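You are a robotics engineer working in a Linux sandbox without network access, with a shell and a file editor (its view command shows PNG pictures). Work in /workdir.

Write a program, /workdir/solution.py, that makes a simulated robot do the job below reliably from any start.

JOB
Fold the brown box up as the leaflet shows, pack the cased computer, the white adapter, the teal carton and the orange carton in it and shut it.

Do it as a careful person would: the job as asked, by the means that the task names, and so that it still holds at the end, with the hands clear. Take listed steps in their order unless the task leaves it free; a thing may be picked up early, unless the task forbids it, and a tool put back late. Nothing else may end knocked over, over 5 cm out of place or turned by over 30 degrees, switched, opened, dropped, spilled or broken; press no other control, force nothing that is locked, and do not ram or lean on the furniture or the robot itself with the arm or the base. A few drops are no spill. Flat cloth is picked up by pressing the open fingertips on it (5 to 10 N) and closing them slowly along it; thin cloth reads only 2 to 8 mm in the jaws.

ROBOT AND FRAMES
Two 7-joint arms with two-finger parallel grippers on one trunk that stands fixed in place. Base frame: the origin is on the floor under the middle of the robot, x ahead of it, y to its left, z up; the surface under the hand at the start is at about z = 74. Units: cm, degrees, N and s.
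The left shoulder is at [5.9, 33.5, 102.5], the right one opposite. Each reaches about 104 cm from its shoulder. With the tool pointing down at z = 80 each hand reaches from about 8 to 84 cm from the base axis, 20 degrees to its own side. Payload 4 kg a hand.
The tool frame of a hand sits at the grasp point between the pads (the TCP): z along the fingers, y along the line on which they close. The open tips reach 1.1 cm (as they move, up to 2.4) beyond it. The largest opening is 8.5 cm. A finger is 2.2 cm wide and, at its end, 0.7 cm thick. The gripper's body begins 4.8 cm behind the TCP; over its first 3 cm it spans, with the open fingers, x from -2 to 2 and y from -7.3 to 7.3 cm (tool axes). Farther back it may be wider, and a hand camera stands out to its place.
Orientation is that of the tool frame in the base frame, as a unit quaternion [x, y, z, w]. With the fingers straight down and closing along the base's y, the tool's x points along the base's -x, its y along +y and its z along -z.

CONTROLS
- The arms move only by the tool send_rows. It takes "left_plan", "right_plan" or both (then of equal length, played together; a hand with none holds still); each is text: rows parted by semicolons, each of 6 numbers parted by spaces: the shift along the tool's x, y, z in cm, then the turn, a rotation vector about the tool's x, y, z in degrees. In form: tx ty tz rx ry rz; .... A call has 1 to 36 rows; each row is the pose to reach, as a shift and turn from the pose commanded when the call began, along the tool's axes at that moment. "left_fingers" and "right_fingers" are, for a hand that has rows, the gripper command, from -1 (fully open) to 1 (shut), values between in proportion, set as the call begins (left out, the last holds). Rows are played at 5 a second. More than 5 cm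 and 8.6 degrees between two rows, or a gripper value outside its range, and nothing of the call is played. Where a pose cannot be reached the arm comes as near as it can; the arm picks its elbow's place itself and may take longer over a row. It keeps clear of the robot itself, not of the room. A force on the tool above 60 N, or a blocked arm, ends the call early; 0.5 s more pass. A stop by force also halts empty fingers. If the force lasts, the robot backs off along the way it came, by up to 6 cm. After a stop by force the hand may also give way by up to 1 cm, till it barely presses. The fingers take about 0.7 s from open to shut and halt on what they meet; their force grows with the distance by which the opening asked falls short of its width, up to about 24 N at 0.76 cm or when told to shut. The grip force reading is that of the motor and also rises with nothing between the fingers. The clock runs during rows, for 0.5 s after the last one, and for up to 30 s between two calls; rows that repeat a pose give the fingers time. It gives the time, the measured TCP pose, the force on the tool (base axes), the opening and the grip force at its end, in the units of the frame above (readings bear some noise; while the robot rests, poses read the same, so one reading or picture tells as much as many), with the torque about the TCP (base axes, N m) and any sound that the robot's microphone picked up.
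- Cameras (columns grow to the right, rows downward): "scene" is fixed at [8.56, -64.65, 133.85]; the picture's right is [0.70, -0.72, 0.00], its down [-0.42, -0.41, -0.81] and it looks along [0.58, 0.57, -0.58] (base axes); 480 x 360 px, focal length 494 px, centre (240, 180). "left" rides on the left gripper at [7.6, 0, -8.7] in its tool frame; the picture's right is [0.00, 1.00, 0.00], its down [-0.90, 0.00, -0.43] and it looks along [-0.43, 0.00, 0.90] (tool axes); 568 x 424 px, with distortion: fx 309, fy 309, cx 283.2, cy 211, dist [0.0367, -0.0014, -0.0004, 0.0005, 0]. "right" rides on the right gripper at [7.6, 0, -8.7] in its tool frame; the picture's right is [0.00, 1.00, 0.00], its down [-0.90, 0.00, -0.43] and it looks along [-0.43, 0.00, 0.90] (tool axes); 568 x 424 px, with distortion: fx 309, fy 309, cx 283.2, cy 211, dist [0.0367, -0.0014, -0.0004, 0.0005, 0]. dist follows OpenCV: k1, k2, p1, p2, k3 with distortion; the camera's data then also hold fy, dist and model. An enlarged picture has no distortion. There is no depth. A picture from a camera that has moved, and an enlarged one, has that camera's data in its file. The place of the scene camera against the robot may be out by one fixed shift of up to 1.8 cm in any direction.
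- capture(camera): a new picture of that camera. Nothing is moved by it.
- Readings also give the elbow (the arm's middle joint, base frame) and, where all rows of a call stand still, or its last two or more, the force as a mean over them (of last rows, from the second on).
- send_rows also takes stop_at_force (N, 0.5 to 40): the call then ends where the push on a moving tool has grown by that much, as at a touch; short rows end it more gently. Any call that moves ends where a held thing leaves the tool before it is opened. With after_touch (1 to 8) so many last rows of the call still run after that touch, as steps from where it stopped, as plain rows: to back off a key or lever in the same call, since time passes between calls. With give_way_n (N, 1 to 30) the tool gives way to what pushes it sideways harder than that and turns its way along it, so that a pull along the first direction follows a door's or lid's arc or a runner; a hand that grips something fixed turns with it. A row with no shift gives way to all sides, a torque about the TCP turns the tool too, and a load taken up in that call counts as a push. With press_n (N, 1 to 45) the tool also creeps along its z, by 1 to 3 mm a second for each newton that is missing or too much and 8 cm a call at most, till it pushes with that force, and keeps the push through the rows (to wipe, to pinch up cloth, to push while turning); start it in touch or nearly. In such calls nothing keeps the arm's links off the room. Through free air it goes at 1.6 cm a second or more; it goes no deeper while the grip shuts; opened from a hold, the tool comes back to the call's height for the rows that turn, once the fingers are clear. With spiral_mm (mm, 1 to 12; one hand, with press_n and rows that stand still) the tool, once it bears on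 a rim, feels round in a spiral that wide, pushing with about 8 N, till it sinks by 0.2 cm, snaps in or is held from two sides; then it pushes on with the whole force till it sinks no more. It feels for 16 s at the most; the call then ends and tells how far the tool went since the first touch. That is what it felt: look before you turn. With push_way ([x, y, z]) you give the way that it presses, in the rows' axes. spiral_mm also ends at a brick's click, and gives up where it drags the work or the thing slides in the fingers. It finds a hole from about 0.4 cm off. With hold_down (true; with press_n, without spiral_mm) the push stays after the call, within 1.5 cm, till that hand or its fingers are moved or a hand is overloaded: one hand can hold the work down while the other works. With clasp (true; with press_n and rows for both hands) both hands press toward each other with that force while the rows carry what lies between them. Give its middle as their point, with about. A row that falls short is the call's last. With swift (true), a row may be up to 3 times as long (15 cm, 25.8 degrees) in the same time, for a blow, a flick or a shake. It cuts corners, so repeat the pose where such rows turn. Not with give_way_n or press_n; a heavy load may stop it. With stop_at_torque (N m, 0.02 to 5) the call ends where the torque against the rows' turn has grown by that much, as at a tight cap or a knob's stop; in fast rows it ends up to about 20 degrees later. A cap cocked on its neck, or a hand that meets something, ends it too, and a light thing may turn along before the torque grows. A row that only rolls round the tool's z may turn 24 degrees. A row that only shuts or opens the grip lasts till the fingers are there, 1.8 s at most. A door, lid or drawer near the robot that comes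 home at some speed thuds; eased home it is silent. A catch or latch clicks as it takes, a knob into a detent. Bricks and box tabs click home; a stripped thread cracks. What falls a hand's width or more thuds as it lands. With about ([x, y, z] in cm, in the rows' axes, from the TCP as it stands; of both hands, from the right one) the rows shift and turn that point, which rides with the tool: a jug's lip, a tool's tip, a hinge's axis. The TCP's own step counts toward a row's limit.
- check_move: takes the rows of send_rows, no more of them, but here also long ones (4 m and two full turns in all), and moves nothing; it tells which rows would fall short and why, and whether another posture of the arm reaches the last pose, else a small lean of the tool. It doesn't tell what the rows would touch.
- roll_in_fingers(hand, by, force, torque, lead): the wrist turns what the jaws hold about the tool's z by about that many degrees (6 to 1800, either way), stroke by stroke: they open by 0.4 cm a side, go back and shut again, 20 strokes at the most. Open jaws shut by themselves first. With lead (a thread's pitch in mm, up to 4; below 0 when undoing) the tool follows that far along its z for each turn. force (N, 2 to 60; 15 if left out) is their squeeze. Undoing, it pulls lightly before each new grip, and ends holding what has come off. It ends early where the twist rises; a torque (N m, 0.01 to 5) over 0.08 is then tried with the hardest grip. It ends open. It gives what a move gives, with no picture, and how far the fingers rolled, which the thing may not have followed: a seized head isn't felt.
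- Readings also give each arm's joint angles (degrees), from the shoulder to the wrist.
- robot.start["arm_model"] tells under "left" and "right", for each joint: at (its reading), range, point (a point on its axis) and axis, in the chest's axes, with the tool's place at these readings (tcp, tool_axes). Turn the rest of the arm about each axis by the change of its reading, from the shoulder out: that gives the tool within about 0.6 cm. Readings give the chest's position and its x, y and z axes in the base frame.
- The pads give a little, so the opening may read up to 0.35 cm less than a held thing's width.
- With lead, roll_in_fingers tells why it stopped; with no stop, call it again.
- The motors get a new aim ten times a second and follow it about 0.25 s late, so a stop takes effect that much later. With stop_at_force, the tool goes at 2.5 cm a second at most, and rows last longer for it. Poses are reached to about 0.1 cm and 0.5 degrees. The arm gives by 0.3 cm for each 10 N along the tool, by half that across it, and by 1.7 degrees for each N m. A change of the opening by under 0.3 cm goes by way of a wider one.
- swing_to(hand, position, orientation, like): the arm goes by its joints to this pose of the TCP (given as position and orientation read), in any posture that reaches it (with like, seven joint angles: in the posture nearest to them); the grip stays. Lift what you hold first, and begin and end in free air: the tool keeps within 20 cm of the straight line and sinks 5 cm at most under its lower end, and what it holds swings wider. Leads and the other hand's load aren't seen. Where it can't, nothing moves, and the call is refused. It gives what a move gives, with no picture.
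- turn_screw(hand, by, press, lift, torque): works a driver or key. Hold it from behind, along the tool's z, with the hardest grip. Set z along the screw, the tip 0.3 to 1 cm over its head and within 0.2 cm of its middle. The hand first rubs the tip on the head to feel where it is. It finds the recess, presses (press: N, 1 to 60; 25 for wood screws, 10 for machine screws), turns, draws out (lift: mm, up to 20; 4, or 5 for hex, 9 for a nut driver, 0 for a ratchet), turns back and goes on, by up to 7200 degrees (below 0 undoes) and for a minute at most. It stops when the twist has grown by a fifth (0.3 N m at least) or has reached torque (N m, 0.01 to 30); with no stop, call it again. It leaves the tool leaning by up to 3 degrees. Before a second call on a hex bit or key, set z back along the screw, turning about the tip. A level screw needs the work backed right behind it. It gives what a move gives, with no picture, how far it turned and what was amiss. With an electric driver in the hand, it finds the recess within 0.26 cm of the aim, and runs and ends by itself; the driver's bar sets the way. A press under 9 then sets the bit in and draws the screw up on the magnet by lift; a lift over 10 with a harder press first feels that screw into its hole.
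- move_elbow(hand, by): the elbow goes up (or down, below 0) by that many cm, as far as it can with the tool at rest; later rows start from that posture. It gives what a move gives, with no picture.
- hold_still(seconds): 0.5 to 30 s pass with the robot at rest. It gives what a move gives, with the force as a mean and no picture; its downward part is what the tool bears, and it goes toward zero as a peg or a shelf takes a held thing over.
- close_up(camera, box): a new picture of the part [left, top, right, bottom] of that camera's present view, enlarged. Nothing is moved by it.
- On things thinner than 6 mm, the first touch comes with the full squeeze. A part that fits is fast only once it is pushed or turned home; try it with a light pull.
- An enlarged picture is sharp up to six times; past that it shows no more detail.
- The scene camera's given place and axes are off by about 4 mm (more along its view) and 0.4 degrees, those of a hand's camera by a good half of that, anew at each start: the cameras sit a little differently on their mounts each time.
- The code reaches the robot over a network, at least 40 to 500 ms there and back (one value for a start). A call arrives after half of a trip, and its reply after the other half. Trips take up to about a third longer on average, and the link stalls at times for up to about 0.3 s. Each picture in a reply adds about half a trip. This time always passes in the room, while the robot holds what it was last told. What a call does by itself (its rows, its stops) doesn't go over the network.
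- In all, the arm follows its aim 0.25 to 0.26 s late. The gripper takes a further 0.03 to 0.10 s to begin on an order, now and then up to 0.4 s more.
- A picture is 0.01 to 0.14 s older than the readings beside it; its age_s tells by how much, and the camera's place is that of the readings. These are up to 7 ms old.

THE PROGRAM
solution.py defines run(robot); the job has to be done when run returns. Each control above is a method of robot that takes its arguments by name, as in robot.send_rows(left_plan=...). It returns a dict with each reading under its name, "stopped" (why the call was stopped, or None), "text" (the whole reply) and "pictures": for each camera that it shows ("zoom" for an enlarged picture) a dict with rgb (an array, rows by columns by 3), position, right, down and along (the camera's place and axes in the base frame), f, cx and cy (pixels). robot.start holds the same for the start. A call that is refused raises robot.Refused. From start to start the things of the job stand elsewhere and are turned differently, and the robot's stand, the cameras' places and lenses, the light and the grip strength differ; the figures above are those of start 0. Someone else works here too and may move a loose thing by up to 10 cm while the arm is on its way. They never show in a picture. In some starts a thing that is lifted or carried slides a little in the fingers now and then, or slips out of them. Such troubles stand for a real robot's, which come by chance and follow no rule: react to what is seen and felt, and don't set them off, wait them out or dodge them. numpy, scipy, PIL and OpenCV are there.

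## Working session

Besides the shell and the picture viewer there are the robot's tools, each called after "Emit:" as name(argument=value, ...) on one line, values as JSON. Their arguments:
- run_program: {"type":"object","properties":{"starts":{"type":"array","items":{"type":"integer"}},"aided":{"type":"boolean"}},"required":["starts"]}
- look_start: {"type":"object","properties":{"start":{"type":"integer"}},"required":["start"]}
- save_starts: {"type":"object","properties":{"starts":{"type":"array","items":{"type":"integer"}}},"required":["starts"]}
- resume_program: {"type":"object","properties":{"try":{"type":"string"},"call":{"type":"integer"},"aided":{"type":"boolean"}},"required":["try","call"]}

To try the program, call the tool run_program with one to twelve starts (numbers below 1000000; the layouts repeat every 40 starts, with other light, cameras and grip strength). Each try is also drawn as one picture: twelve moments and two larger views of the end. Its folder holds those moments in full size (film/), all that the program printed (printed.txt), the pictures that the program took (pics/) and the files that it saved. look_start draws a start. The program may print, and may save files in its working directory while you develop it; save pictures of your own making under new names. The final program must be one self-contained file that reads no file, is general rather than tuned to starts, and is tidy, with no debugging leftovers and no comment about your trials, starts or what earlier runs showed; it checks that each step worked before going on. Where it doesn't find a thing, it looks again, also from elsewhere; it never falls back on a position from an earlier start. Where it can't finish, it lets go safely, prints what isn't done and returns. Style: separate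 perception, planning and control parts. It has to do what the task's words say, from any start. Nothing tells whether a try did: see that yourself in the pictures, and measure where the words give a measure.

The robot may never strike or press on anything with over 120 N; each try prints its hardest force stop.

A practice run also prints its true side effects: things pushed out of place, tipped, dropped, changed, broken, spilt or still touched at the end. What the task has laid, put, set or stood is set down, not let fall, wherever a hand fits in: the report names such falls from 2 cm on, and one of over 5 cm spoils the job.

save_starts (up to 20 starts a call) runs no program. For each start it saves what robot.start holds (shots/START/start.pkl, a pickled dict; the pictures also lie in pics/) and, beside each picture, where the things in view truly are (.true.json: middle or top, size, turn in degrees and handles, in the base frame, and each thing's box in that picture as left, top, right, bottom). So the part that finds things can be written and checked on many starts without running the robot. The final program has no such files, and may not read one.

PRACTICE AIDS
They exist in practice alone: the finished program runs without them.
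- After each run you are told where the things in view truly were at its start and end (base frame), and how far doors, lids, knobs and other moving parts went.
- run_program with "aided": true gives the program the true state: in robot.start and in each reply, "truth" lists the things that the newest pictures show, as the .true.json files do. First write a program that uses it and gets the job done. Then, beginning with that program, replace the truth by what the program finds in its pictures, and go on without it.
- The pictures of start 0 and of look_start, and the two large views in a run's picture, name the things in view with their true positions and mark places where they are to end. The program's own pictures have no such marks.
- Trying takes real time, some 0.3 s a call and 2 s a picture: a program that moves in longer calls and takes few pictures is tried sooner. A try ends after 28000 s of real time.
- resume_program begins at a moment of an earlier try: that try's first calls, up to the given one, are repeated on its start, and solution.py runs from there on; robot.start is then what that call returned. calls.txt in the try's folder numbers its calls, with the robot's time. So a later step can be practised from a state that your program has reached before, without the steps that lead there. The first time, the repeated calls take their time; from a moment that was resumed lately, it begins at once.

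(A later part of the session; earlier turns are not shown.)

Emit:
run_program(starts=[183,197,180,185,188,192,200,204,207,209,213,216])

```text
start 183: the program ran to its end; ended at 1013 s after 502 calls; force stops 0; side effects: none; picture: runs/081_start183/film.png
truly, at the start (base frame, cm): brown box middle [63.8, -0.8, 74.1], turned 174.0 degrees; cased computer middle [81.7, 22.1, 75.3], turned -20.0 degrees; brown box inside top [63.8, -0.9, 74.3], turned 174.0 degrees; white adapter middle [87.6, 32.4, 75.2], turned 8.0 degrees; teal carton middle [72.3, 26.9, 75.2], turned -109.0 degrees; orange carton middle [62.2, 23.1, 75.1], turned -80.0 degrees; brown box right back ear middle [51.3, -8.9, 74.1], turned to 0.0 degrees (shut 90.0, open 0.0); brown box back wall middle [62.9, -10.2, 74.1], turned to -0.0 degrees (shut 90.0, open 0.0); brown box right side middle [52.2, 0.4, 74.1], turned to 0.0 degrees (shut 90.0, open 0.0); brown box right lid wing middle [51.2, -18.3, 74.1], turned to 0.0 degrees (shut 90.0, open 0.0); brown box lid middle [62.0, -19.1, 74.1], turned to 0.0 degrees (shut 90.0, open 0.0); brown box right front ear middle [53.2, 10.0, 74.1], turned to 0.0 degrees (shut 90.0, open 0.0); brown box lid flap middle [61.1, -27.6, 74.1], turned to 0.0 degrees (shut 90.0, open 0.0); brown box front wall middle [64.8, 8.7, 74.1], turned to -0.0 degrees (shut 90.0, open 0.0); brown box left back ear middle [74.5, -11.3, 74.1], turned to 0.0 degrees (shut 90.0, open 0.0); brown box left lid wing middle [72.6, -20.5, 74.1], turned to 0.0 degrees (shut 90.0, open 0.0)
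truly, at the end (base frame, cm): brown box middle [60.0, -4.5, 74.1], turned -180.0 degrees; cased computer middle [62.9, -6.4, 75.6], turned 1.0 degrees; brown box inside top [60.0, -4.7, 74.3], turned -180.0 degrees; white adapter middle [55.1, -7.7, 75.5], turned 1.0 degrees; teal carton middle [55.9, -1.7, 75.5], turned -180.0 degrees; orange carton middle [64.2, -1.3, 75.4], turned 1.0 degrees; brown box back wall middle [60.0, -12.0, 76.2], turned to 87.1 degrees (shut 90.0, open 0.0); brown box wall top middle [59.9, 2.6, 78.3], turned to 83.0 degrees (shut 90.0, open 0.0); brown box right back ear middle [52.7, -11.6, 76.2], turned to 89.6 degrees (shut 90.0, open 0.0); brown box lid middle [60.0, -5.2, 78.0], turned to 95.1 degrees (shut 90.0, open 0.0); brown box left back ear middle [67.3, -11.5, 76.2], turned to 89.5 degrees (shut 90.0, open 0.0); brown box front wall middle [59.9, 3.0, 76.2], turned to 89.3 degrees (shut 90.0, open 0.0); brown box inner wall middle [59.9, 2.2, 76.3], turned to 95.9 degrees (shut 90.0, open 0.0); brown box right lid wing middle [50.7, -5.0, 76.4], turned to 89.1 degrees (shut 90.0, open 0.0); brown box left lid wing middle [69.1, -4.9, 76.4], turned to 93.7 degrees (shut 90.0, open 0.0); brown box right side middle [50.3, -4.5, 76.2], turned to 89.5 degrees (shut 90.0, open 0.0)
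truly, parts that move: brown box right back ear turns from 90 (shut) to 0 (open) degrees: 0 at the start, -3.8 to 153.9 on the way, 89.6 at the end; brown box back wall turns from 90 (shut) to 0 (open) degrees: -0 at the start, -0.8 to 90.6 on the way, 87.1 at the end; brown box right side turns from 90 (shut) to 0 (open) degrees: 0 at the start, -1.3 to 136.2 on the way, 89.5 at the end; brown box right lid wing turns from 90 (shut) to 0 (open) degrees: 0 at the start, -1.1 to 166.8 on the way, 89.1 at the end; brown box lid turns from 90 (shut) to 0 (open) degrees: 0 at the start, -9.7 to 95.1 on the way, 95.1 at the end; brown box right front ear turns from 90 (shut) to 0 (open) degrees: 0 at the start, -3.8 to 142.2 on the way, 89.5 at the end; brown box lid flap turns from 90 (shut) to 0 (open) degrees: 0 at the start, -7.4 to 105 on the way, 84.4 at the end; brown box front wall turns from 90 (shut) to 0 (open) degrees: -0 at the start, -0.1 to 91.9 on the way, 89.3 at the end
The box is folded, packed and shut.

start 197: the program ran to its end; ended at 1150 s after 503 calls; force stops 0; side effects: none; picture: runs/081_start197/film.png
truly, at the start (base frame, cm): brown box middle [51.6, -9.7, 74.1], turned -171.0 degrees; cased computer middle [78.1, 21.2, 75.3], turned 63.0 degrees; brown box inside top [51.6, -9.8, 74.3], turned -171.0 degrees; white adapter middle [51.3, 16.6, 75.2], turned -11.0 degrees; teal carton middle [66.3, 30.5, 75.2], turned -51.0 degrees; orange carton middle [43.3, 18.5, 75.1], turned -65.0 degrees; brown box inner wall middle [49.5, 4.4, 74.1], turned to 0.0 degrees (shut 90.0, open 0.0); brown box right side middle [40.0, -11.4, 74.1], turned to 0.0 degrees (shut 90.0, open 0.0); brown box wall top middle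 [49.9, 2.1, 74.1], turned to -0.0 degrees (shut 90.0, open 0.0); brown box right back ear middle [41.4, -20.7, 74.1], turned to 0.0 degrees (shut 90.0, open 0.0); brown box back wall middle [53.0, -19.0, 74.1], turned to -0.0 degrees (shut 90.0, open 0.0); brown box front wall middle [50.2, -0.3, 74.1], turned to -0.0 degrees (shut 90.0, open 0.0); brown box right front ear middle [38.6, -1.9, 74.1], turned to 0.0 degrees (shut 90.0, open 0.0); brown box left front ear middle [61.7, 1.6, 74.1], turned to 0.0 degrees (shut 90.0, open 0.0); brown box right lid wing middle [43.8, -29.8, 74.1], turned to 0.0 degrees (shut 90.0, open 0.0); brown box lid middle [54.3, -27.9, 74.1], turned to 0.0 degrees (shut 90.0, open 0.0)
truly, at the end (base frame, cm): brown box middle [54.6, -5.5, 74.1], turned -180.0 degrees; cased computer middle [58.3, -7.5, 75.6], turned 0.0 degrees; brown box inside top [54.6, -5.7, 74.3], turned -180.0 degrees; white adapter middle [49.6, -8.6, 75.5], turned 0.0 degrees; teal carton middle [50.4, -2.7, 75.5], turned 0.0 degrees; orange carton middle [58.6, -2.3, 75.4], turned 0.0 degrees; brown box back wall middle [54.6, -13.0, 76.2], turned to 87.1 degrees (shut 90.0, open 0.0); brown box wall top middle [54.6, 1.6, 78.3], turned to 80.9 degrees (shut 90.0, open 0.0); brown box right back ear middle [47.2, -12.6, 76.2], turned to 89.5 degrees (shut 90.0, open 0.0); brown box left back ear middle [61.9, -12.6, 76.2], turned to 89.6 degrees (shut 90.0, open 0.0); brown box lid middle [54.6, -6.2, 78.0], turned to 95.0 degrees (shut 90.0, open 0.0); brown box front wall middle [54.6, 2.0, 76.2], turned to 89.3 degrees (shut 90.0, open 0.0); brown box inner wall middle [54.6, 1.2, 76.3], turned to 97.9 degrees (shut 90.0, open 0.0); brown box right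 lid wing middle [45.4, -6.0, 76.4], turned to 90.4 degrees (shut 90.0, open 0.0); brown box left lid wing middle [63.7, -6.0, 76.4], turned to 92.1 degrees (shut 90.0, open 0.0); brown box right side middle [44.9, -5.5, 76.2], turned to 89.5 degrees (shut 90.0, open 0.0)
truly, parts that move: brown box inner wall turns from 90 (shut) to 0 (open) degrees: 0 at the start, -0.8 to 108.5 on the way, 97.9 at the end; brown box right side turns from 90 (shut) to 0 (open) degrees: 0 at the start, 0 to 135.8 on the way, 89.5 at the end; brown box wall top turns from 90 (shut) to 0 (open) degrees: -0 at the start, -0.3 to 96.6 on the way, 80.9 at the end; brown box right back ear turns from 90 (shut) to 0 (open) degrees: 0 at the start, -3.1 to 147.9 on the way, 89.5 at the end; brown box back wall turns from 90 (shut) to 0 (open) degrees: -0 at the start, -1 to 90.6 on the way, 87.1 at the end; brown box front wall turns from 90 (shut) to 0 (open) degrees: -0 at the start, -0 to 91.2 on the way, 89.3 at the end; brown box right front ear turns from 90 (shut) to 0 (open) degrees: 0 at the start, -3.1 to 151.2 on the way, 89.5 at the end; brown box left front ear turns from 90 (shut) to 0 (open) degrees: 0 at the start, 0 to 151.2 on the way, 89.5 at the end
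The box is folded, packed and shut.

start 180: the program ran to its end; ended at 944 s after 456 calls; force stops 0; side effects: none; picture: runs/081_start180/film.png
truly, at the start (base frame, cm): brown box middle [51.5, -9.8, 74.1], turned -180.0 degrees; cased computer middle [43.3, 36.2, 75.3], turned 173.0 degrees; brown box inside top [51.5, -9.9, 74.3], turned -180.0 degrees; white adapter middle [50.7, 23.5, 75.2], turned -89.0 degrees; teal carton middle [67.4, 22.8, 75.2], turned 113.0 degrees; orange carton middle [52.9, 11.9, 75.1], turned -20.0 degrees; brown box right side middle [39.8, -9.8, 74.1], turned to 0.0 degrees (shut 90.0, open 0.0); brown box right back ear middle [39.8, -19.2, 74.1], turned to 0.0 degrees (shut 90.0, open 0.0); brown box back wall middle [51.5, -19.3, 74.1], turned to -0.0 degrees (shut 90.0, open 0.0); brown box right front ear middle [39.7, -0.2, 74.1], turned to 0.0 degrees (shut 90.0, open 0.0); brown box front wall middle [51.4, -0.3, 74.1], turned to -0.0 degrees (shut 90.0, open 0.0); brown box wall top middle [51.4, 2.1, 74.1], turned to -0.0 degrees (shut 90.0, open 0.0); brown box inner wall middle [51.4, 4.4, 74.1], turned to 0.0 degrees (shut 90.0, open 0.0); brown box left side middle [63.2, -9.7, 74.1], turned to 0.0 degrees (shut 90.0, open 0.0); brown box right lid wing middle [40.8, -28.5, 74.1], turned to 0.0 degrees (shut 90.0, open 0.0); brown box lid middle [51.5, -28.2, 74.1], turned to 0.0 degrees (shut 90.0, open 0.0)
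truly, at the end (base frame, cm): brown box middle [54.3, -5.8, 74.1], turned -179.0 degrees; cased computer middle [57.8, -8.0, 75.6], turned -180.0 degrees; brown box inside top [54.3, -6.0, 74.3], turned -179.0 degrees; white adapter middle [49.8, -9.0, 75.5], turned -179.0 degrees; teal carton middle [50.3, -3.3, 75.5], turned 1.0 degrees; orange carton middle [58.4, -2.5, 75.4], turned 1.0 degrees; brown box back wall middle [54.4, -13.3, 76.2], turned to 87.1 degrees (shut 90.0, open 0.0); brown box wall top middle [54.2, 1.3, 78.3], turned to 81.9 degrees (shut 90.0, open 0.0); brown box left back ear middle [61.7, -12.8, 76.2], turned to 89.5 degrees (shut 90.0, open 0.0); brown box right back ear middle [47.0, -13.0, 76.2], turned to 89.4 degrees (shut 90.0, open 0.0); brown box lid middle [54.3, -6.5, 78.0], turned to 95.1 degrees (shut 90.0, open 0.0); brown box front wall middle [54.2, 1.6, 76.2], turned to 89.3 degrees (shut 90.0, open 0.0); brown box inner wall middle [54.2, 0.9, 76.3], turned to 97.0 degrees (shut 90.0, open 0.0); brown box left lid wing middle [63.3, -6.2, 76.4], turned to 95.3 degrees (shut 90.0, open 0.0); brown box right lid wing middle [45.1, -6.4, 76.4], turned to 90.0 degrees (shut 90.0, open 0.0); brown box left side middle [63.9, -5.7, 76.2], turned to 89.5 degrees (shut 90.0, open 0.0)
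truly, parts that move: brown box right side turns from 90 (shut) to 0 (open) degrees: 0 at the start, 0 to 135.7 on the way, 89.5 at the end; brown box right back ear turns from 90 (shut) to 0 (open) degrees: 0 at the start, -2.8 to 149.3 on the way, 89.4 at the end; brown box back wall turns from 90 (shut) to 0 (open) degrees: -0 at the start, -0.8 to 90.6 on the way, 87.1 at the end; brown box right front ear turns from 90 (shut) to 0 (open) degrees: 0 at the start, -2.8 to 151.7 on the way, 89.5 at the end; brown box front wall turns from 90 (shut) to 0 (open) degrees: -0 at the start, -0 to 91.8 on the way, 89.3 at the end; brown box wall top turns from 90 (shut) to 0 (open) degrees: -0 at the start, -0.3 to 98.7 on the way, 81.9 at the end; brown box inner wall turns from 90 (shut) to 0 (open) degrees: 0 at the start, 0 to 109 on the way, 97 at the end; brown box left side turns from 90 (shut) to 0 (open) degrees: 0 at the start, 0 to 134.1 on the way, 89.5 at the end
The box is folded, packed and shut.

start 185: the program ran to its end; ended at 1037 s after 485 calls; force stops 0; side effects: none; picture: runs/081_start185/film.png
truly, at the start (base frame, cm): brown box middle [62.0, -8.1, 74.1], turned -155.0 degrees; cased computer middle [73.6, 18.2, 75.3], turned 8.0 degrees; brown box inside top [62.0, -8.2, 74.3], turned -155.0 degrees; white adapter middle [52.8, 24.3, 75.2], turned -65.0 degrees; teal carton middle [60.3, 15.0, 75.2], turned 22.0 degrees; orange carton middle [63.7, 27.5, 75.1], turned 23.0 degrees; brown box right side middle [51.3, -13.0, 74.1], turned to 0.0 degrees (shut 90.0, open 0.0); brown box right front ear middle [47.3, -4.2, 74.1], turned to 0.0 degrees (shut 90.0, open 0.0); brown box front wall middle [58.0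, 0.5, 74.1], turned to -0.0 degrees (shut 90.0, open 0.0); brown box wall top middle [57.0, 2.7, 74.1], turned to -0.0 degrees (shut 90.0, open 0.0); brown box inner wall middle [56.0, 4.8, 74.1], turned to 0.0 degrees (shut 90.0, open 0.0); brown box right back ear middle [55.3, -21.5, 74.1], turned to 0.0 degrees (shut 90.0, open 0.0); brown box back wall middle [65.9, -16.7, 74.1], turned to -0.0 degrees (shut 90.0, open 0.0); brown box left side middle [72.6, -3.2, 74.1], turned to 0.0 degrees (shut 90.0, open 0.0); brown box left front ear middle [68.5, 5.6, 74.1], turned to 0.0 degrees (shut 90.0, open 0.0); brown box right lid wing middle [60.1, -29.6, 74.1], turned to 0.0 degrees (shut 90.0, open 0.0)
truly, at the end (base frame, cm): brown box middle [55.2, -5.4, 74.1], turned -179.0 degrees; cased computer middle [58.6, -7.6, 75.6], turned 1.0 degrees; brown box inside top [55.2, -5.6, 74.3], turned -179.0 degrees; white adapter middle [50.2, -8.7, 75.5], turned 0.0 degrees; teal carton middle [51.0, -2.8, 75.5], turned 1.0 degrees; orange carton middle [59.0, -2.3, 75.4], turned 0.0 degrees; brown box back wall middle [55.3, -12.9, 76.2], turned to 87.1 degrees (shut 90.0, open 0.0); brown box wall top middle [55.1, 1.7, 78.3], turned to 82.0 degrees (shut 90.0, open 0.0); brown box right back ear middle [48.0, -12.6, 76.2], turned to 89.5 degrees (shut 90.0, open 0.0); brown box left back ear middle [62.6, -12.4, 76.2], turned to 89.6 degrees (shut 90.0, open 0.0); brown box lid middle [55.2, -6.1, 78.0], turned to 95.0 degrees (shut 90.0, open 0.0); brown box front wall middle [55.1, 2.0, 76.2], turned to 89.3 degrees (shut 90.0, open 0.0); brown box inner wall middle [55.1, 1.3, 76.3], turned to 96.9 degrees (shut 90.0, open 0.0); brown box right lid wing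 middle [46.0, -6.0, 76.4], turned to 89.8 degrees (shut 90.0, open 0.0); brown box left lid wing middle [64.3, -5.8, 76.4], turned to 96.4 degrees (shut 90.0, open 0.0); brown box right side middle [45.6, -5.5, 76.2], turned to 89.5 degrees (shut 90.0, open 0.0)
truly, parts that move: brown box right side turns from 90 (shut) to 0 (open) degrees: 0 at the start, 0 to 136.8 on the way, 89.5 at the end; brown box right front ear turns from 90 (shut) to 0 (open) degrees: 0 at the start, -5.2 to 151.9 on the way, 89.5 at the end; brown box front wall turns from 90 (shut) to 0 (open) degrees: -0 at the start, -0.1 to 91.8 on the way, 89.3 at the end; brown box wall top turns from 90 (shut) to 0 (open) degrees: -0 at the start, -0.2 to 98.6 on the way, 82 at the end; brown box inner wall turns from 90 (shut) to 0 (open) degrees: 0 at the start, 0 to 107.9 on the way, 96.9 at the end; brown box right back ear turns from 90 (shut) to 0 (open) degrees: 0 at the start, -5.2 to 148.7 on the way, 89.5 at the end; brown box back wall turns from 90 (shut) to 0 (open) degrees: -0 at the start, -0.8 to 90.6 on the way, 87.1 at the end; brown box left side turns from 90 (shut) to 0 (open) degrees: 0 at the start, 0 to 134.1 on the way, 89.5 at the end
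The box is folded, packed and shut.

start 188: the program ran to its end; ended at 939 s after 441 calls; force stops 0; side effects: none; picture: runs/081_start188/film.png
truly, at the start (base frame, cm): brown box middle [52.9, -17.8, 74.1], turned 143.0 degrees; cased computer middle [59.9, 9.0, 75.3], turned -24.0 degrees; brown box inside top [52.8, -17.9, 74.3], turned 143.0 degrees; white adapter middle [42.4, 6.9, 75.2], turned 100.0 degrees; teal carton middle [71.0, 17.4, 75.2], turned 84.0 degrees; orange carton middle [49.7, 16.1, 75.1], turned 157.0 degrees; brown box back wall middle [47.2, -25.4, 74.1], turned to -0.0 degrees (shut 90.0, open 0.0); brown box right side middle [43.5, -10.7, 74.1], turned to 0.0 degrees (shut 90.0, open 0.0); brown box front wall middle [58.6, -10.2, 74.1], turned to -0.0 degrees (shut 90.0, open 0.0); brown box left side middle [62.2, -24.9, 74.1], turned to 0.0 degrees (shut 90.0, open 0.0); brown box right back ear middle [37.9, -18.3, 74.1], turned to 0.0 degrees (shut 90.0, open 0.0); brown box left back ear middle [56.5, -32.3, 74.1], turned to 0.0 degrees (shut 90.0, open 0.0); brown box wall top middle [60.0, -8.3, 74.1], turned to -0.0 degrees (shut 90.0, open 0.0); brown box lid middle [41.8, -32.5, 74.1], turned to -0.0 degrees (shut 90.0, open 0.0); brown box right front ear middle [49.4, -3.1, 74.1], turned to 0.0 degrees (shut 90.0, open 0.0); brown box inner wall middle [61.5, -6.5, 74.1], turned to 0.0 degrees (shut 90.0, open 0.0)
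truly, at the end (base frame, cm): brown box middle [54.0, -5.9, 74.1], turned -180.0 degrees; cased computer middle [57.6, -7.8, 75.6], turned 0.0 degrees; brown box inside top [54.0, -6.1, 74.3], turned -180.0 degrees; white adapter middle [49.0, -8.9, 75.5], turned 0.0 degrees; teal carton middle [49.7, -3.0, 75.5], turned 1.0 degrees; orange carton middle [57.9, -2.4, 75.4], turned -180.0 degrees; brown box back wall middle [54.0, -13.4, 76.2], turned to 87.1 degrees (shut 90.0, open 0.0); brown box wall top middle [53.9, 1.2, 78.3], turned to 81.2 degrees (shut 90.0, open 0.0); brown box right back ear middle [46.6, -13.0, 76.2], turned to 89.5 degrees (shut 90.0, open 0.0); brown box left back ear middle [61.3, -13.0, 76.2], turned to 89.5 degrees (shut 90.0, open 0.0); brown box lid middle [54.0, -6.6, 78.0], turned to 95.0 degrees (shut 90.0, open 0.0); brown box front wall middle [53.9, 1.5, 76.2], turned to 89.3 degrees (shut 90.0, open 0.0); brown box inner wall middle [53.9, 0.8, 76.3], turned to 97.7 degrees (shut 90.0, open 0.0); brown box left lid wing middle [63.0, -6.4, 76.4], turned to 94.3 degrees (shut 90.0, open 0.0); brown box right lid wing middle [44.7, -6.4, 76.4], turned to 89.8 degrees (shut 90.0, open 0.0); brown box right side middle [44.3, -5.9, 76.2], turned to 89.5 degrees (shut 90.0, open 0.0)
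truly, parts that move: brown box back wall turns from 90 (shut) to 0 (open) degrees: -0 at the start, -0.8 to 90.6 on the way, 87.1 at the end; brown box right side turns from 90 (shut) to 0 (open) degrees: 0 at the start, 0 to 134.8 on the way, 89.5 at the end; brown box front wall turns from 90 (shut) to 0 (open) degrees: -0 at the start, -0 to 91.7 on the way, 89.3 at the end; brown box left side turns from 90 (shut) to 0 (open) degrees: 0 at the start, 0 to 132.5 on the way, 89.5 at the end; brown box right back ear turns from 90 (shut) to 0 (open) degrees: 0 at the start, -1.1 to 153.5 on the way, 89.5 at the end; brown box left back ear turns from 90 (shut) to 0 (open) degrees: 0 at the start, 0 to 149.2 on the way, 89.5 at the end; brown box wall top turns from 90 (shut) to 0 (open) degrees: -0 at the start, -0.2 to 97.4 on the way, 81.2 at the end; brown box lid turns from 90 (shut) to 0 (open) degrees: -0 at the start, -3.8 to 95 on the way, 95 at the end
The box is folded, packed and shut.

start 192: the program ran to its end; ended at 1100 s after 441 calls; force stops 0; side effects: none; picture: runs/081_start192/film.png
truly, at the start (base frame, cm): brown box middle [55.9, -18.6, 74.1], turned -178.0 degrees; cased computer middle [59.8, 5.6, 75.3], turned -6.0 degrees; brown box inside top [55.9, -18.8, 74.3], turned -178.0 degrees; white adapter middle [48.7, 12.5, 75.2], turned 168.0 degrees; teal carton middle [44.1, 20.9, 75.2], turned -41.0 degrees; orange carton middle [74.8, 8.3, 75.1], turned -142.0 degrees; brown box right side middle [44.2, -19.0, 74.1], turned to 0.0 degrees (shut 90.0, open 0.0); brown box right back ear middle [44.5, -28.4, 74.1], turned to 0.0 degrees (shut 90.0, open 0.0); brown box back wall middle [56.2, -28.1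, 74.1], turned to -0.0 degrees (shut 90.0, open 0.0); brown box right front ear middle [43.9, -9.3, 74.1], turned to 0.0 degrees (shut 90.0, open 0.0); brown box front wall middle [55.6, -9.1, 74.1], turned to -0.0 degrees (shut 90.0, open 0.0); brown box right lid wing middle [45.8, -37.6, 74.1], turned to 0.0 degrees (shut 90.0, open 0.0); brown box lid middle [56.5, -37.0, 74.1], turned to 0.0 degrees (shut 90.0, open 0.0); brown box wall top middle [55.5, -6.7, 74.1], turned to -0.0 degrees (shut 90.0, open 0.0); brown box left side middle [67.6, -18.2, 74.1], turned to 0.0 degrees (shut 90.0, open 0.0); brown box left back ear middle [67.9, -27.6, 74.1], turned to 0.0 degrees (shut 90.0, open 0.0)
truly, at the end (base frame, cm): brown box middle [54.7, -6.1, 74.1], turned -179.0 degrees; cased computer middle [58.3, -8.3, 75.6], turned 1.0 degrees; brown box inside top [54.7, -6.2, 74.3], turned -179.0 degrees; white adapter middle [50.1, -9.2, 75.5], turned -179.0 degrees; teal carton middle [50.4, -3.6, 75.5], turned 1.0 degrees; orange carton middle [58.6, -2.9, 75.4], turned 1.0 degrees; brown box back wall middle [54.9, -13.6, 76.2], turned to 87.0 degrees (shut 90.0, open 0.0); brown box wall top middle [54.6, 1.0, 78.3], turned to 82.3 degrees (shut 90.0, open 0.0); brown box right back ear middle [47.5, -13.3, 76.2], turned to 89.5 degrees (shut 90.0, open 0.0); brown box lid middle [54.7, -6.8, 78.1], turned to 94.1 degrees (shut 90.0, open 0.0); brown box left back ear middle [62.2, -13.0, 76.2], turned to 89.4 degrees (shut 90.0, open 0.0); brown box front wall middle [54.6, 1.4, 76.2], turned to 89.3 degrees (shut 90.0, open 0.0); brown box inner wall middle [54.6, 0.6, 76.3], turned to 96.6 degrees (shut 90.0, open 0.0); brown box lid flap middle [54.6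, 0.2, 76.4], turned to 85.4 degrees (shut 90.0, open 0.0); brown box right lid wing middle [45.5, -6.7, 76.6], turned to 89.2 degrees (shut 90.0, open 0.0); brown box left lid wing middle [63.8, -6.4, 76.6], turned to 95.6 degrees (shut 90.0, open 0.0)
truly, parts that move: brown box right side turns from 90 (shut) to 0 (open) degrees: 0 at the start, 0 to 135 on the way, 89.2 at the end; brown box right back ear turns from 90 (shut) to 0 (open) degrees: 0 at the start, -1.5 to 148.5 on the way, 89.5 at the end; brown box back wall turns from 90 (shut) to 0 (open) degrees: -0 at the start, -0.7 to 90.6 on the way, 87 at the end; brown box right front ear turns from 90 (shut) to 0 (open) degrees: 0 at the start, -1.6 to 156.3 on the way, 89.5 at the end; brown box front wall turns from 90 (shut) to 0 (open) degrees: -0 at the start, -0 to 91.8 on the way, 89.3 at the end; brown box right lid wing turns from 90 (shut) to 0 (open) degrees: 0 at the start, 0 to 156.2 on the way, 89.2 at the end; brown box lid turns from 90 (shut) to 0 (open) degrees: 0 at the start, -6 to 94.1 on the way, 94.1 at the end; brown box wall top turns from 90 (shut) to 0 (open) degrees: -0 at the start, -0.3 to 98.2 on the way, 82.3 at the end
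The box is folded, packed and shut.

start 200: the program ran to its end; ended at 1126 s after 470 calls; force stops 0; side effects: none; picture: runs/081_start200/film.png
truly, at the start (base frame, cm): brown box middle [49.6, -11.1, 74.1], turned -154.0 degrees; cased computer middle [79.0, 18.3, 75.3], turned 165.0 degrees; brown box inside top [49.7, -11.3, 74.3], turned -154.0 degrees; white adapter middle [52.9, 12.6, 75.2], turned 13.0 degrees; teal carton middle [62.9, 14.0, 75.2], turned -100.0 degrees; orange carton middle [51.7, 21.7, 75.1], turned 161.0 degrees; brown box back wall middle [53.8, -19.7, 74.1], turned to -0.0 degrees (shut 90.0, open 0.0); brown box right back ear middle [43.2, -24.7, 74.1], turned to 0.0 degrees (shut 90.0, open 0.0); brown box lid middle [57.7, -27.7, 74.1], turned to 0.0 degrees (shut 90.0, open 0.0); brown box right side middle [39.1, -16.3, 74.1], turned to 0.0 degrees (shut 90.0, open 0.0); brown box right lid wing middle [48.2, -32.7, 74.1], turned to 0.0 degrees (shut 90.0, open 0.0); brown box left back ear middle [64.3, -14.5, 74.1], turned to 0.0 degrees (shut 90.0, open 0.0); brown box left side middle [60.2, -6.0, 74.1], turned to 0.0 degrees (shut 90.0, open 0.0); brown box left lid wing middle [67.5, -23.3, 74.1], turned to 0.0 degrees (shut 90.0, open 0.0); brown box front wall middle [45.5, -2.6, 74.1], turned to -0.0 degrees (shut 90.0, open 0.0); brown box lid flap middle [61.4, -35.4, 74.1], turned to 0.0 degrees (shut 90.0, open 0.0)
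truly, at the end (base frame, cm): brown box middle [54.4, -5.7, 74.1], turned -179.0 degrees; cased computer middle [57.9, -7.7, 75.6], turned -179.0 degrees; brown box inside top [54.4, -5.9, 74.3], turned -179.0 degrees; white adapter middle [49.7, -8.8, 75.5], turned 1.0 degrees; teal carton middle [50.4, -3.0, 75.5], turned -179.0 degrees; orange carton middle [58.4, -2.4, 75.4], turned -179.0 degrees; brown box back wall middle [54.5, -13.2, 76.2], turned to 87.1 degrees (shut 90.0, open 0.0); brown box wall top middle [54.3, 1.4, 78.3], turned to 81.8 degrees (shut 90.0, open 0.0); brown box left back ear middle [61.8, -12.7, 76.2], turned to 89.5 degrees (shut 90.0, open 0.0); brown box right back ear middle [47.1, -12.8, 76.2], turned to 89.6 degrees (shut 90.0, open 0.0); brown box lid middle [54.4, -6.4, 78.0], turned to 95.0 degrees (shut 90.0, open 0.0); brown box front wall middle [54.3, 1.7, 76.2], turned to 89.3 degrees (shut 90.0, open 0.0); brown box inner wall middle [54.3, 1.0, 76.3], turned to 97.1 degrees (shut 90.0, open 0.0); brown box left lid wing middle [63.5, -6.1, 76.4], turned to 93.1 degrees (shut 90.0, open 0.0); brown box right lid wing middle [45.2, -6.3, 76.4], turned to 89.6 degrees (shut 90.0, open 0.0); brown box left side middle [64.0, -5.6, 76.2], turned to 89.5 degrees (shut 90.0, open 0.0)
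truly, parts that move: brown box back wall turns from 90 (shut) to 0 (open) degrees: -0 at the start, -1 to 90.6 on the way, 87.1 at the end; brown box right back ear turns from 90 (shut) to 0 (open) degrees: 0 at the start, -1.7 to 149.1 on the way, 89.6 at the end; brown box lid turns from 90 (shut) to 0 (open) degrees: 0 at the start, -5.3 to 95 on the way, 95 at the end; brown box right side turns from 90 (shut) to 0 (open) degrees: 0 at the start, 0 to 135.1 on the way, 89.5 at the end; brown box right lid wing turns from 90 (shut) to 0 (open) degrees: 0 at the start, 0 to 163.8 on the way, 89.6 at the end; brown box left back ear turns from 90 (shut) to 0 (open) degrees: 0 at the start, -0.2 to 151.5 on the way, 89.5 at the end; brown box left side turns from 90 (shut) to 0 (open) degrees: 0 at the start, 0 to 134.1 on the way, 89.5 at the end; brown box left lid wing turns from 90 (shut) to 0 (open) degrees: 0 at the start, 0 to 159.6 on the way, 93.1 at the end
The box is folded, packed and shut.

start 204: the program ran to its end; ended at 1108 s after 472 calls; force stops 0; side effects: none; picture: runs/081_start204/film.png
truly, at the start (base frame, cm): brown box middle [57.6, -3.6, 74.1], turned -164.0 degrees; cased computer middle [60.0, 33.6, 75.3], turned -98.0 degrees; brown box inside top [57.7, -3.8, 74.3], turned -164.0 degrees; white adapter middle [43.3, 26.3, 75.2], turned 131.0 degrees; teal carton middle [65.9, 23.7, 75.2], turned -174.0 degrees; orange carton middle [51.9, 19.1, 75.1], turned -3.0 degrees; brown box right back ear middle [49.1, -15.9, 74.1], turned to 0.0 degrees (shut 90.0, open 0.0); brown box back wall middle [60.3, -12.7, 74.1], turned to -0.0 degrees (shut 90.0, open 0.0); brown box right side middle [46.4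, -6.9, 74.1], turned to 0.0 degrees (shut 90.0, open 0.0); brown box right lid wing middle [52.6, -24.6, 74.1], turned to 0.0 degrees (shut 90.0, open 0.0); brown box lid middle [62.8, -21.3, 74.1], turned to 0.0 degrees (shut 90.0, open 0.0); brown box right front ear middle [43.7, 2.3, 74.1], turned to 0.0 degrees (shut 90.0, open 0.0); brown box front wall middle [55.0, 5.5, 74.1], turned to -0.0 degrees (shut 90.0, open 0.0); brown box inner wall middle [53.6, 10.0, 74.1], turned to 0.0 degrees (shut 90.0, open 0.0); brown box left back ear middle [71.5, -9.3, 74.1], turned to 0.0 degrees (shut 90.0, open 0.0); brown box wall top middle [54.3, 7.8, 74.1], turned to -0.0 degrees (shut 90.0, open 0.0)
truly, at the end (base frame, cm): brown box middle [54.8, -5.6, 74.1], turned -180.0 degrees; cased computer middle [58.4, -8.0, 75.6], turned -180.0 degrees; brown box inside top [54.8, -5.8, 74.3], turned -180.0 degrees; white adapter middle [50.0, -8.9, 75.5], turned -180.0 degrees; teal carton middle [50.8, -3.1, 75.5], turned -180.0 degrees; orange carton middle [58.8, -2.5, 75.4], turned 1.0 degrees; brown box back wall middle [54.8, -13.1, 76.2], turned to 87.0 degrees (shut 90.0, open 0.0); brown box wall top middle [54.8, 1.5, 78.3], turned to 82.6 degrees (shut 90.0, open 0.0); brown box right back ear middle [47.5, -12.8, 76.2], turned to 89.4 degrees (shut 90.0, open 0.0); brown box left back ear middle [62.1, -12.7, 76.2], turned to 89.4 degrees (shut 90.0, open 0.0); brown box lid middle [54.8, -6.3, 78.0], turned to 95.1 degrees (shut 90.0, open 0.0); brown box front wall middle [54.8, 1.8, 76.2], turned to 89.3 degrees (shut 90.0, open 0.0); brown box inner wall middle [54.8, 1.1, 76.3], turned to 96.3 degrees (shut 90.0, open 0.0); brown box right lid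 wing middle [45.6, -6.2, 76.4], turned to 89.5 degrees (shut 90.0, open 0.0); brown box left lid wing middle [63.9, -6.1, 76.4], turned to 92.6 degrees (shut 90.0, open 0.0); brown box right side middle [45.1, -5.7, 76.2], turned to 89.5 degrees (shut 90.0, open 0.0)
truly, parts that move: brown box right back ear turns from 90 (shut) to 0 (open) degrees: 0 at the start, -0.1 to 148.5 on the way, 89.4 at the end; brown box back wall turns from 90 (shut) to 0 (open) degrees: -0 at the start, -0.7 to 90.6 on the way, 87 at the end; brown box right side turns from 90 (shut) to 0 (open) degrees: 0 at the start, 0 to 134 on the way, 89.5 at the end; brown box right lid wing turns from 90 (shut) to 0 (open) degrees: 0 at the start, 0 to 160.5 on the way, 89.5 at the end; brown box lid turns from 90 (shut) to 0 (open) degrees: 0 at the start, -0.1 to 95.1 on the way, 95.1 at the end; brown box right front ear turns from 90 (shut) to 0 (open) degrees: 0 at the start, -0.1 to 149.6 on the way, 89.5 at the end; brown box front wall turns from 90 (shut) to 0 (open) degrees: -0 at the start, -0.1 to 91.6 on the way, 89.3 at the end; brown box inner wall turns from 90 (shut) to 0 (open) degrees: 0 at the start, 0 to 108.8 on the way, 96.3 at the end
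The box is folded, packed and shut.

start 207: the program ran to its end; ended at 890 s after 440 calls; force stops 0; side effects: none; picture: runs/081_start207/film.png
truly, at the start (base frame, cm): brown box middle [50.0, -24.0, 74.1], turned 159.0 degrees; cased computer middle [42.9, 0.3, 75.3], turned 67.0 degrees; brown box inside top [49.9, -24.1, 74.3], turned 159.0 degrees; white adapter middle [69.6, 12.5, 75.2], turned 128.0 degrees; teal carton middle [52.6, 7.1, 75.2], turned -73.0 degrees; orange carton middle [60.2, -3.7, 75.1], turned -124.0 degrees; brown box left back ear middle [57.4, -37.0, 74.1], turned to 0.0 degrees (shut 90.0, open 0.0); brown box left lid wing middle [53.1, -45.3, 74.1], turned to 0.0 degrees (shut 90.0, open 0.0); brown box left side middle [60.9, -28.3, 74.1], turned to 0.0 degrees (shut 90.0, open 0.0); brown box back wall middle [46.5, -32.8, 74.1], turned to -0.0 degrees (shut 90.0, open 0.0); brown box lid middle [43.2, -41.1, 74.1], turned to -0.0 degrees (shut 90.0, open 0.0); brown box left front ear middle [64.4, -19.3, 74.1], turned to -0.0 degrees (shut 90.0, open 0.0); brown box inner wall middle [55.2, -10.8, 74.1], turned to 0.0 degrees (shut 90.0, open 0.0); brown box lid flap middle [40.1, -49.0, 74.1], turned to 0.0 degrees (shut 90.0, open 0.0); brown box wall top middle [54.3, -12.9, 74.1], turned to -0.0 degrees (shut 90.0, open 0.0); brown box front wall middle [53.4, -15.2, 74.1], turned to -0.0 degrees (shut 90.0, open 0.0)
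truly, at the end (base frame, cm): brown box middle [53.9, -5.7, 74.1], turned -179.0 degrees; cased computer middle [57.4, -7.4, 75.6], turned 0.0 degrees; brown box inside top [53.9, -5.9, 74.3], turned -179.0 degrees; white adapter middle [49.5, -8.6, 75.5], turned -179.0 degrees; teal carton middle [49.4, -2.9, 75.5], turned -179.0 degrees; orange carton middle [57.8, -2.0, 75.4], turned 1.0 degrees; brown box wall top middle [53.8, 1.4, 78.3], turned to 80.6 degrees (shut 90.0, open 0.0); brown box back wall middle [54.0, -13.2, 76.2], turned to 87.1 degrees (shut 90.0, open 0.0); brown box right back ear middle [46.6, -12.9, 76.2], turned to 89.6 degrees (shut 90.0, open 0.0); brown box left back ear middle [61.3, -12.7, 76.2], turned to 89.5 degrees (shut 90.0, open 0.0); brown box lid middle [53.9, -6.4, 78.0], turned to 95.0 degrees (shut 90.0, open 0.0); brown box front wall middle [53.8, 1.7, 76.2], turned to 89.4 degrees (shut 90.0, open 0.0); brown box inner wall middle [53.8, 1.0, 76.4], turned to 98.3 degrees (shut 90.0, open 0.0); brown box left lid wing middle [62.8, -6.1, 76.5], turned to 100.7 degrees (shut 90.0, open 0.0); brown box right lid wing middle [44.7, -6.3, 76.4], turned to 89.1 degrees (shut 90.0, open 0.0); brown box right side middle [44.2, -5.8, 76.2], turned to 89.5 degrees (shut 90.0, open 0.0)
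truly, parts that move: brown box left back ear turns from 90 (shut) to 0 (open) degrees: 0 at the start, -0.7 to 155.5 on the way, 89.5 at the end; brown box left lid wing turns from 90 (shut) to 0 (open) degrees: 0 at the start, 0 to 172 on the way, 100.7 at the end; brown box left side turns from 90 (shut) to 0 (open) degrees: 0 at the start, 0 to 134.6 on the way, 89.5 at the end; brown box back wall turns from 90 (shut) to 0 (open) degrees: -0 at the start, -1.4 to 90.6 on the way, 87.1 at the end; brown box lid turns from 90 (shut) to 0 (open) degrees: -0 at the start, -3.7 to 95 on the way, 95 at the end; brown box left front ear turns from 90 (shut) to 0 (open) degrees: -0 at the start, -0.8 to 153.2 on the way, 89.5 at the end; brown box inner wall turns from 90 (shut) to 0 (open) degrees: 0 at the start, -1.5 to 107.8 on the way, 98.3 at the end; brown box lid flap turns from 90 (shut) to 0 (open) degrees: 0 at the start, -6.9 to 106.9 on the way, 84.5 at the end
The box is folded, packed and shut.

start 209: the program ran to its end; ended at 1393 s after 630 calls; force stops 0; side effects: none; picture: runs/081_start209/film.png
truly, at the start (base frame, cm): brown box middle [55.4, -25.4, 74.1], turned 146.0 degrees; cased computer middle [68.4, 3.2, 75.3], turned 153.0 degrees; brown box inside top [55.3, -25.5, 74.3], turned 146.0 degrees; white adapter middle [58.4, 0.9, 75.2], turned 131.0 degrees; teal carton middle [81.2, 9.0, 75.2], turned 11.0 degrees; orange carton middle [63.1, 15.2, 75.1], turned -98.0 degrees; brown box back wall middle [50.2, -33.3, 74.1], turned to -0.0 degrees (shut 90.0, open 0.0); brown box lid middle [45.2, -40.8, 74.1], turned to -0.0 degrees (shut 90.0, open 0.0); brown box left back ear middle [59.9, -39.7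, 74.1], turned to 0.0 degrees (shut 90.0, open 0.0); brown box left lid wing middle [54.0, -46.9, 74.1], turned to 0.0 degrees (shut 90.0, open 0.0); brown box left side middle [65.2, -31.9, 74.1], turned to 0.0 degrees (shut 90.0, open 0.0); brown box right back ear middle [40.4, -26.8, 74.1], turned to 0.0 degrees (shut 90.0, open 0.0); brown box right lid wing middle [36.1, -35.1, 74.1], turned to 0.0 degrees (shut 90.0, open 0.0); brown box lid flap middle [40.5, -47.9, 74.1], turned to 0.0 degrees (shut 90.0, open 0.0); brown box right side middle [45.6, -18.9, 74.1], turned to 0.0 degrees (shut 90.0, open 0.0); brown box front wall middle [60.6, -17.5, 74.1], turned to -0.0 degrees (shut 90.0, open 0.0)
truly, at the end (base frame, cm): brown box middle [49.8, -23.3, 74.1], turned -179.0 degrees; cased computer middle [53.5, -25.4, 75.6], turned -179.0 degrees; brown box inside top [49.8, -23.5, 74.3], turned -179.0 degrees; white adapter middle [45.1, -26.5, 75.5], turned -179.0 degrees; teal carton middle [50.0, -13.2, 75.2], turned 7.0 degrees; orange carton middle [63.1, 15.2, 75.1], turned -98.0 degrees; brown box right lid wing middle [40.8, -38.1, 82.9], turned to 90.6 degrees (shut 90.0, open 0.0); brown box lid flap middle [50.0, -43.7, 88.0], turned to 51.7 degrees (shut 90.0, open 0.0); brown box lid middle [50.0, -38.9, 81.6], turned to 3.0 degrees (shut 90.0, open 0.0); brown box wall top middle [49.7, -16.2, 78.3], turned to 82.8 degrees (shut 90.0, open 0.0); brown box right back ear middle [42.5, -30.6, 76.2], turned to 87.4 degrees (shut 90.0, open 0.0); brown box right side middle [40.1, -23.5, 76.2], turned to 89.0 degrees (shut 90.0, open 0.0); brown box left lid wing middle [59.1, -37.9, 82.9], turned to 92.3 degrees (shut 90.0, open 0.0); brown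 box back wall middle [49.9, -32.3, 75.5], turned to 40.6 degrees (shut 90.0, open 0.0); brown box inner wall middle [49.7, -16.6, 76.3], turned to 96.1 degrees (shut 90.0, open 0.0); brown box front wall middle [49.7, -15.9, 76.2], turned to 89.3 degrees (shut 90.0, open 0.0)
truly, parts that move: brown box back wall turns from 90 (shut) to 0 (open) degrees: -0 at the start, -0.7 to 85.6 on the way, 40.6 at the end; brown box lid turns from 90 (shut) to 0 (open) degrees: -0 at the start, -4.8 to 38.8 on the way, 3 at the end; brown box left back ear turns from 90 (shut) to 0 (open) degrees: 0 at the start, -0.1 to 155 on the way, 87.8 at the end; brown box left lid wing turns from 90 (shut) to 0 (open) degrees: 0 at the start, 0 to 156.4 on the way, 92.3 at the end; brown box left side turns from 90 (shut) to 0 (open) degrees: 0 at the start, 0 to 134.1 on the way, 88.6 at the end; brown box right back ear turns from 90 (shut) to 0 (open) degrees: 0 at the start, -5.1 to 159.7 on the way, 87.4 at the end; brown box right lid wing turns from 90 (shut) to 0 (open) degrees: 0 at the start, 0 to 162.2 on the way, 90.6 at the end; brown box lid flap turns from 90 (shut) to 0 (open) degrees: 0 at the start, -6.7 to 89.5 on the way, 51.7 at the end
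Stopped: the teal carton could not be packed. Not done: pack the four things, shut the lid.

start 213: the program ran to its end; ended at 1068 s after 475 calls; force stops 0; side effects: none; picture: runs/081_start213/film.png
truly, at the start (base frame, cm): brown box middle [58.9, -5.7, 74.1], turned 140.0 degrees; cased computer middle [59.6, 22.1, 75.3], turned -168.0 degrees; brown box inside top [58.8, -5.8, 74.3], turned 140.0 degrees; white adapter middle [61.2, 33.6, 75.2], turned 176.0 degrees; teal carton middle [73.9, 17.5, 75.2], turned 138.0 degrees; orange carton middle [82.1, 22.4, 75.1], turned 86.0 degrees; brown box back wall middle [52.8, -13.0, 74.1], turned to -0.0 degrees (shut 90.0, open 0.0); brown box right back ear middle [43.9, -5.5, 74.1], turned to 0.0 degrees (shut 90.0, open 0.0); brown box right side middle [49.8, 1.8, 74.1], turned to 0.0 degrees (shut 90.0, open 0.0); brown box lid middle [47.1, -19.9, 74.1], turned to -0.0 degrees (shut 90.0, open 0.0); brown box left back ear middle [61.9, -20.4, 74.1], turned to 0.0 degrees (shut 90.0, open 0.0); brown box left side middle [67.9, -13.2, 74.1], turned to 0.0 degrees (shut 90.0, open 0.0); brown box right lid wing middle [38.7, -13.3, 74.1], turned to 0.0 degrees (shut 90.0, open 0.0); brown box front wall middle [64.9, 1.6, 74.1], turned to -0.0 degrees (shut 90.0, open 0.0); brown box left lid wing middle [55.2, -27.0, 74.1], turned to 0.0 degrees (shut 90.0, open 0.0); brown box wall top middle [66.4, 3.4, 74.1], turned to -0.0 degrees (shut 90.0, open 0.0)
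truly, at the end (base frame, cm): brown box middle [50.2, -7.6, 74.1], turned -179.0 degrees; cased computer middle [54.1, -9.8, 75.6], turned -179.0 degrees; brown box inside top [50.2, -7.8, 74.3], turned -179.0 degrees; white adapter middle [45.4, -11.1, 75.5], turned -179.0 degrees; teal carton middle [45.9, -5.4, 75.5], turned -179.0 degrees; orange carton middle [54.1, -4.6, 75.4], turned -179.0 degrees; brown box back wall middle [50.3, -15.1, 76.2], turned to 87.1 degrees (shut 90.0, open 0.0); brown box wall top middle [50.0, -0.5, 78.3], turned to 83.1 degrees (shut 90.0, open 0.0); brown box right back ear middle [43.0, -14.8, 76.2], turned to 89.5 degrees (shut 90.0, open 0.0); brown box lid middle [50.2, -8.3, 78.0], turned to 95.1 degrees (shut 90.0, open 0.0); brown box left back ear middle [57.6, -14.5, 76.2], turned to 89.5 degrees (shut 90.0, open 0.0); brown box front wall middle [50.0, -0.2, 76.2], turned to 89.3 degrees (shut 90.0, open 0.0); brown box inner wall middle [50.0, -0.9, 76.3], turned to 95.9 degrees (shut 90.0, open 0.0); brown box right lid wing middle [41.0, -8.2, 76.4], turned to 89.9 degrees (shut 90.0, open 0.0); brown box left lid wing middle [59.3, -7.9, 76.4], turned to 94.2 degrees (shut 90.0, open 0.0); brown box right side middle [40.5, -7.8, 76.2], turned to 89.5 degrees (shut 90.0, open 0.0)
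truly, parts that move: brown box back wall turns from 90 (shut) to 0 (open) degrees: -0 at the start, -0.8 to 90.6 on the way, 87.1 at the end; brown box right back ear turns from 90 (shut) to 0 (open) degrees: 0 at the start, -4.8 to 153.5 on the way, 89.5 at the end; brown box right side turns from 90 (shut) to 0 (open) degrees: 0 at the start, 0 to 136.7 on the way, 89.5 at the end; brown box lid turns from 90 (shut) to 0 (open) degrees: -0 at the start, -9 to 95.1 on the way, 95.1 at the end; brown box left back ear turns from 90 (shut) to 0 (open) degrees: 0 at the start, 0 to 152.5 on the way, 89.5 at the end; brown box left side turns from 90 (shut) to 0 (open) degrees: 0 at the start, 0 to 133.1 on the way, 88.6 at the end; brown box right lid wing turns from 90 (shut) to 0 (open) degrees: 0 at the start, 0 to 169 on the way, 89.9 at the end; brown box front wall turns from 90 (shut) to 0 (open) degrees: -0 at the start, -0.2 to 91.7 on the way, 89.3 at the end
The box is folded, packed and shut.

start 216: the program ran to its end; ended at 1135 s after 533 calls; force stops 0; side effects: none; picture: runs/081_start216/film.png
truly, at the start (base frame, cm): brown box middle [62.3, -7.2, 74.1], turned 172.0 degrees; cased computer middle [64.0, 15.8, 75.3], turned -142.0 degrees; brown box inside top [62.3, -7.3, 74.3], turned 172.0 degrees; white adapter middle [45.6, 30.0, 75.2], turned 163.0 degrees; teal carton middle [64.5, 27.8, 75.2], turned 76.0 degrees; orange carton middle [44.2, 17.0, 75.1], turned -52.0 degrees; brown box right side middle [50.7, -5.4, 74.1], turned to 0.0 degrees (shut 90.0, open 0.0); brown box right back ear middle [49.4, -14.7, 74.1], turned to 0.0 degrees (shut 90.0, open 0.0); brown box right front ear middle [52.2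, 4.1, 74.1], turned to 0.0 degrees (shut 90.0, open 0.0); brown box right lid wing middle [48.9, -24.1, 74.1], turned to 0.0 degrees (shut 90.0, open 0.0); brown box back wall middle [60.9, -16.5, 74.1], turned to -0.0 degrees (shut 90.0, open 0.0); brown box front wall middle [63.7, 2.2, 74.1], turned to -0.0 degrees (shut 90.0, open 0.0); brown box wall top middle [64.1, 4.6, 74.1], turned to -0.0 degrees (shut 90.0, open 0.0); brown box lid middle [59.6, -25.4, 74.1], turned to 0.0 degrees (shut 90.0, open 0.0); brown box inner wall middle [64.4, 6.9, 74.1], turned to 0.0 degrees (shut 90.0, open 0.0); brown box left side middle [73.9, -8.9, 74.1], turned to 0.0 degrees (shut 90.0, open 0.0)
truly, at the end (base frame, cm): brown box middle [54.0, -6.0, 74.1], turned -179.0 degrees; cased computer middle [57.5, -7.9, 75.6], turned -179.0 degrees; brown box inside top [54.0, -6.1, 74.3], turned -179.0 degrees; white adapter middle [49.3, -9.0, 75.5], turned -179.0 degrees; teal carton middle [49.7, -3.3, 75.5], turned 1.0 degrees; orange carton middle [58.0, -2.8, 75.4], turned 1.0 degrees; brown box back wall middle [54.1, -13.5, 76.2], turned to 87.1 degrees (shut 90.0, open 0.0); brown box wall top middle [53.9, 1.2, 78.3], turned to 82.3 degrees (shut 90.0, open 0.0); brown box right back ear middle [46.8, -13.2, 76.2], turned to 89.5 degrees (shut 90.0, open 0.0); brown box left back ear middle [61.4, -12.9, 76.2], turned to 89.5 degrees (shut 90.0, open 0.0); brown box lid middle [54.0, -6.7, 78.0], turned to 95.1 degrees (shut 90.0, open 0.0); brown box front wall middle [53.9, 1.5, 76.2], turned to 89.3 degrees (shut 90.0, open 0.0); brown box inner wall middle [53.9, 0.8, 76.3], turned to 96.6 degrees (shut 90.0, open 0.0); brown box left lid wing middle [63.1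, -6.3, 76.4], turned to 96.0 degrees (shut 90.0, open 0.0); brown box right lid wing middle [44.8, -6.6, 76.4], turned to 89.5 degrees (shut 90.0, open 0.0); brown box right side middle [44.3, -6.1, 76.2], turned to 89.5 degrees (shut 90.0, open 0.0)
truly, parts that move: brown box right side turns from 90 (shut) to 0 (open) degrees: 0 at the start, 0 to 134.4 on the way, 89.5 at the end; brown box right back ear turns from 90 (shut) to 0 (open) degrees: 0 at the start, -0.6 to 150.1 on the way, 89.5 at the end; brown box right front ear turns from 90 (shut) to 0 (open) degrees: 0 at the start, -0.6 to 149.7 on the way, 89.5 at the end; brown box right lid wing turns from 90 (shut) to 0 (open) degrees: 0 at the start, 0 to 159.7 on the way, 89.5 at the end; brown box back wall turns from 90 (shut) to 0 (open) degrees: -0 at the start, -0.8 to 90.6 on the way, 87.1 at the end; brown box front wall turns from 90 (shut) to 0 (open) degrees: -0 at the start, -0 to 91.6 on the way, 89.3 at the end; brown box wall top turns from 90 (shut) to 0 (open) degrees: -0 at the start, -0.2 to 98.5 on the way, 82.3 at the end; brown box lid turns from 90 (shut) to 0 (open) degrees: 0 at the start, -0.4 to 95.1 on the way, 95.1 at the end
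The box is folded, packed and shut.
```

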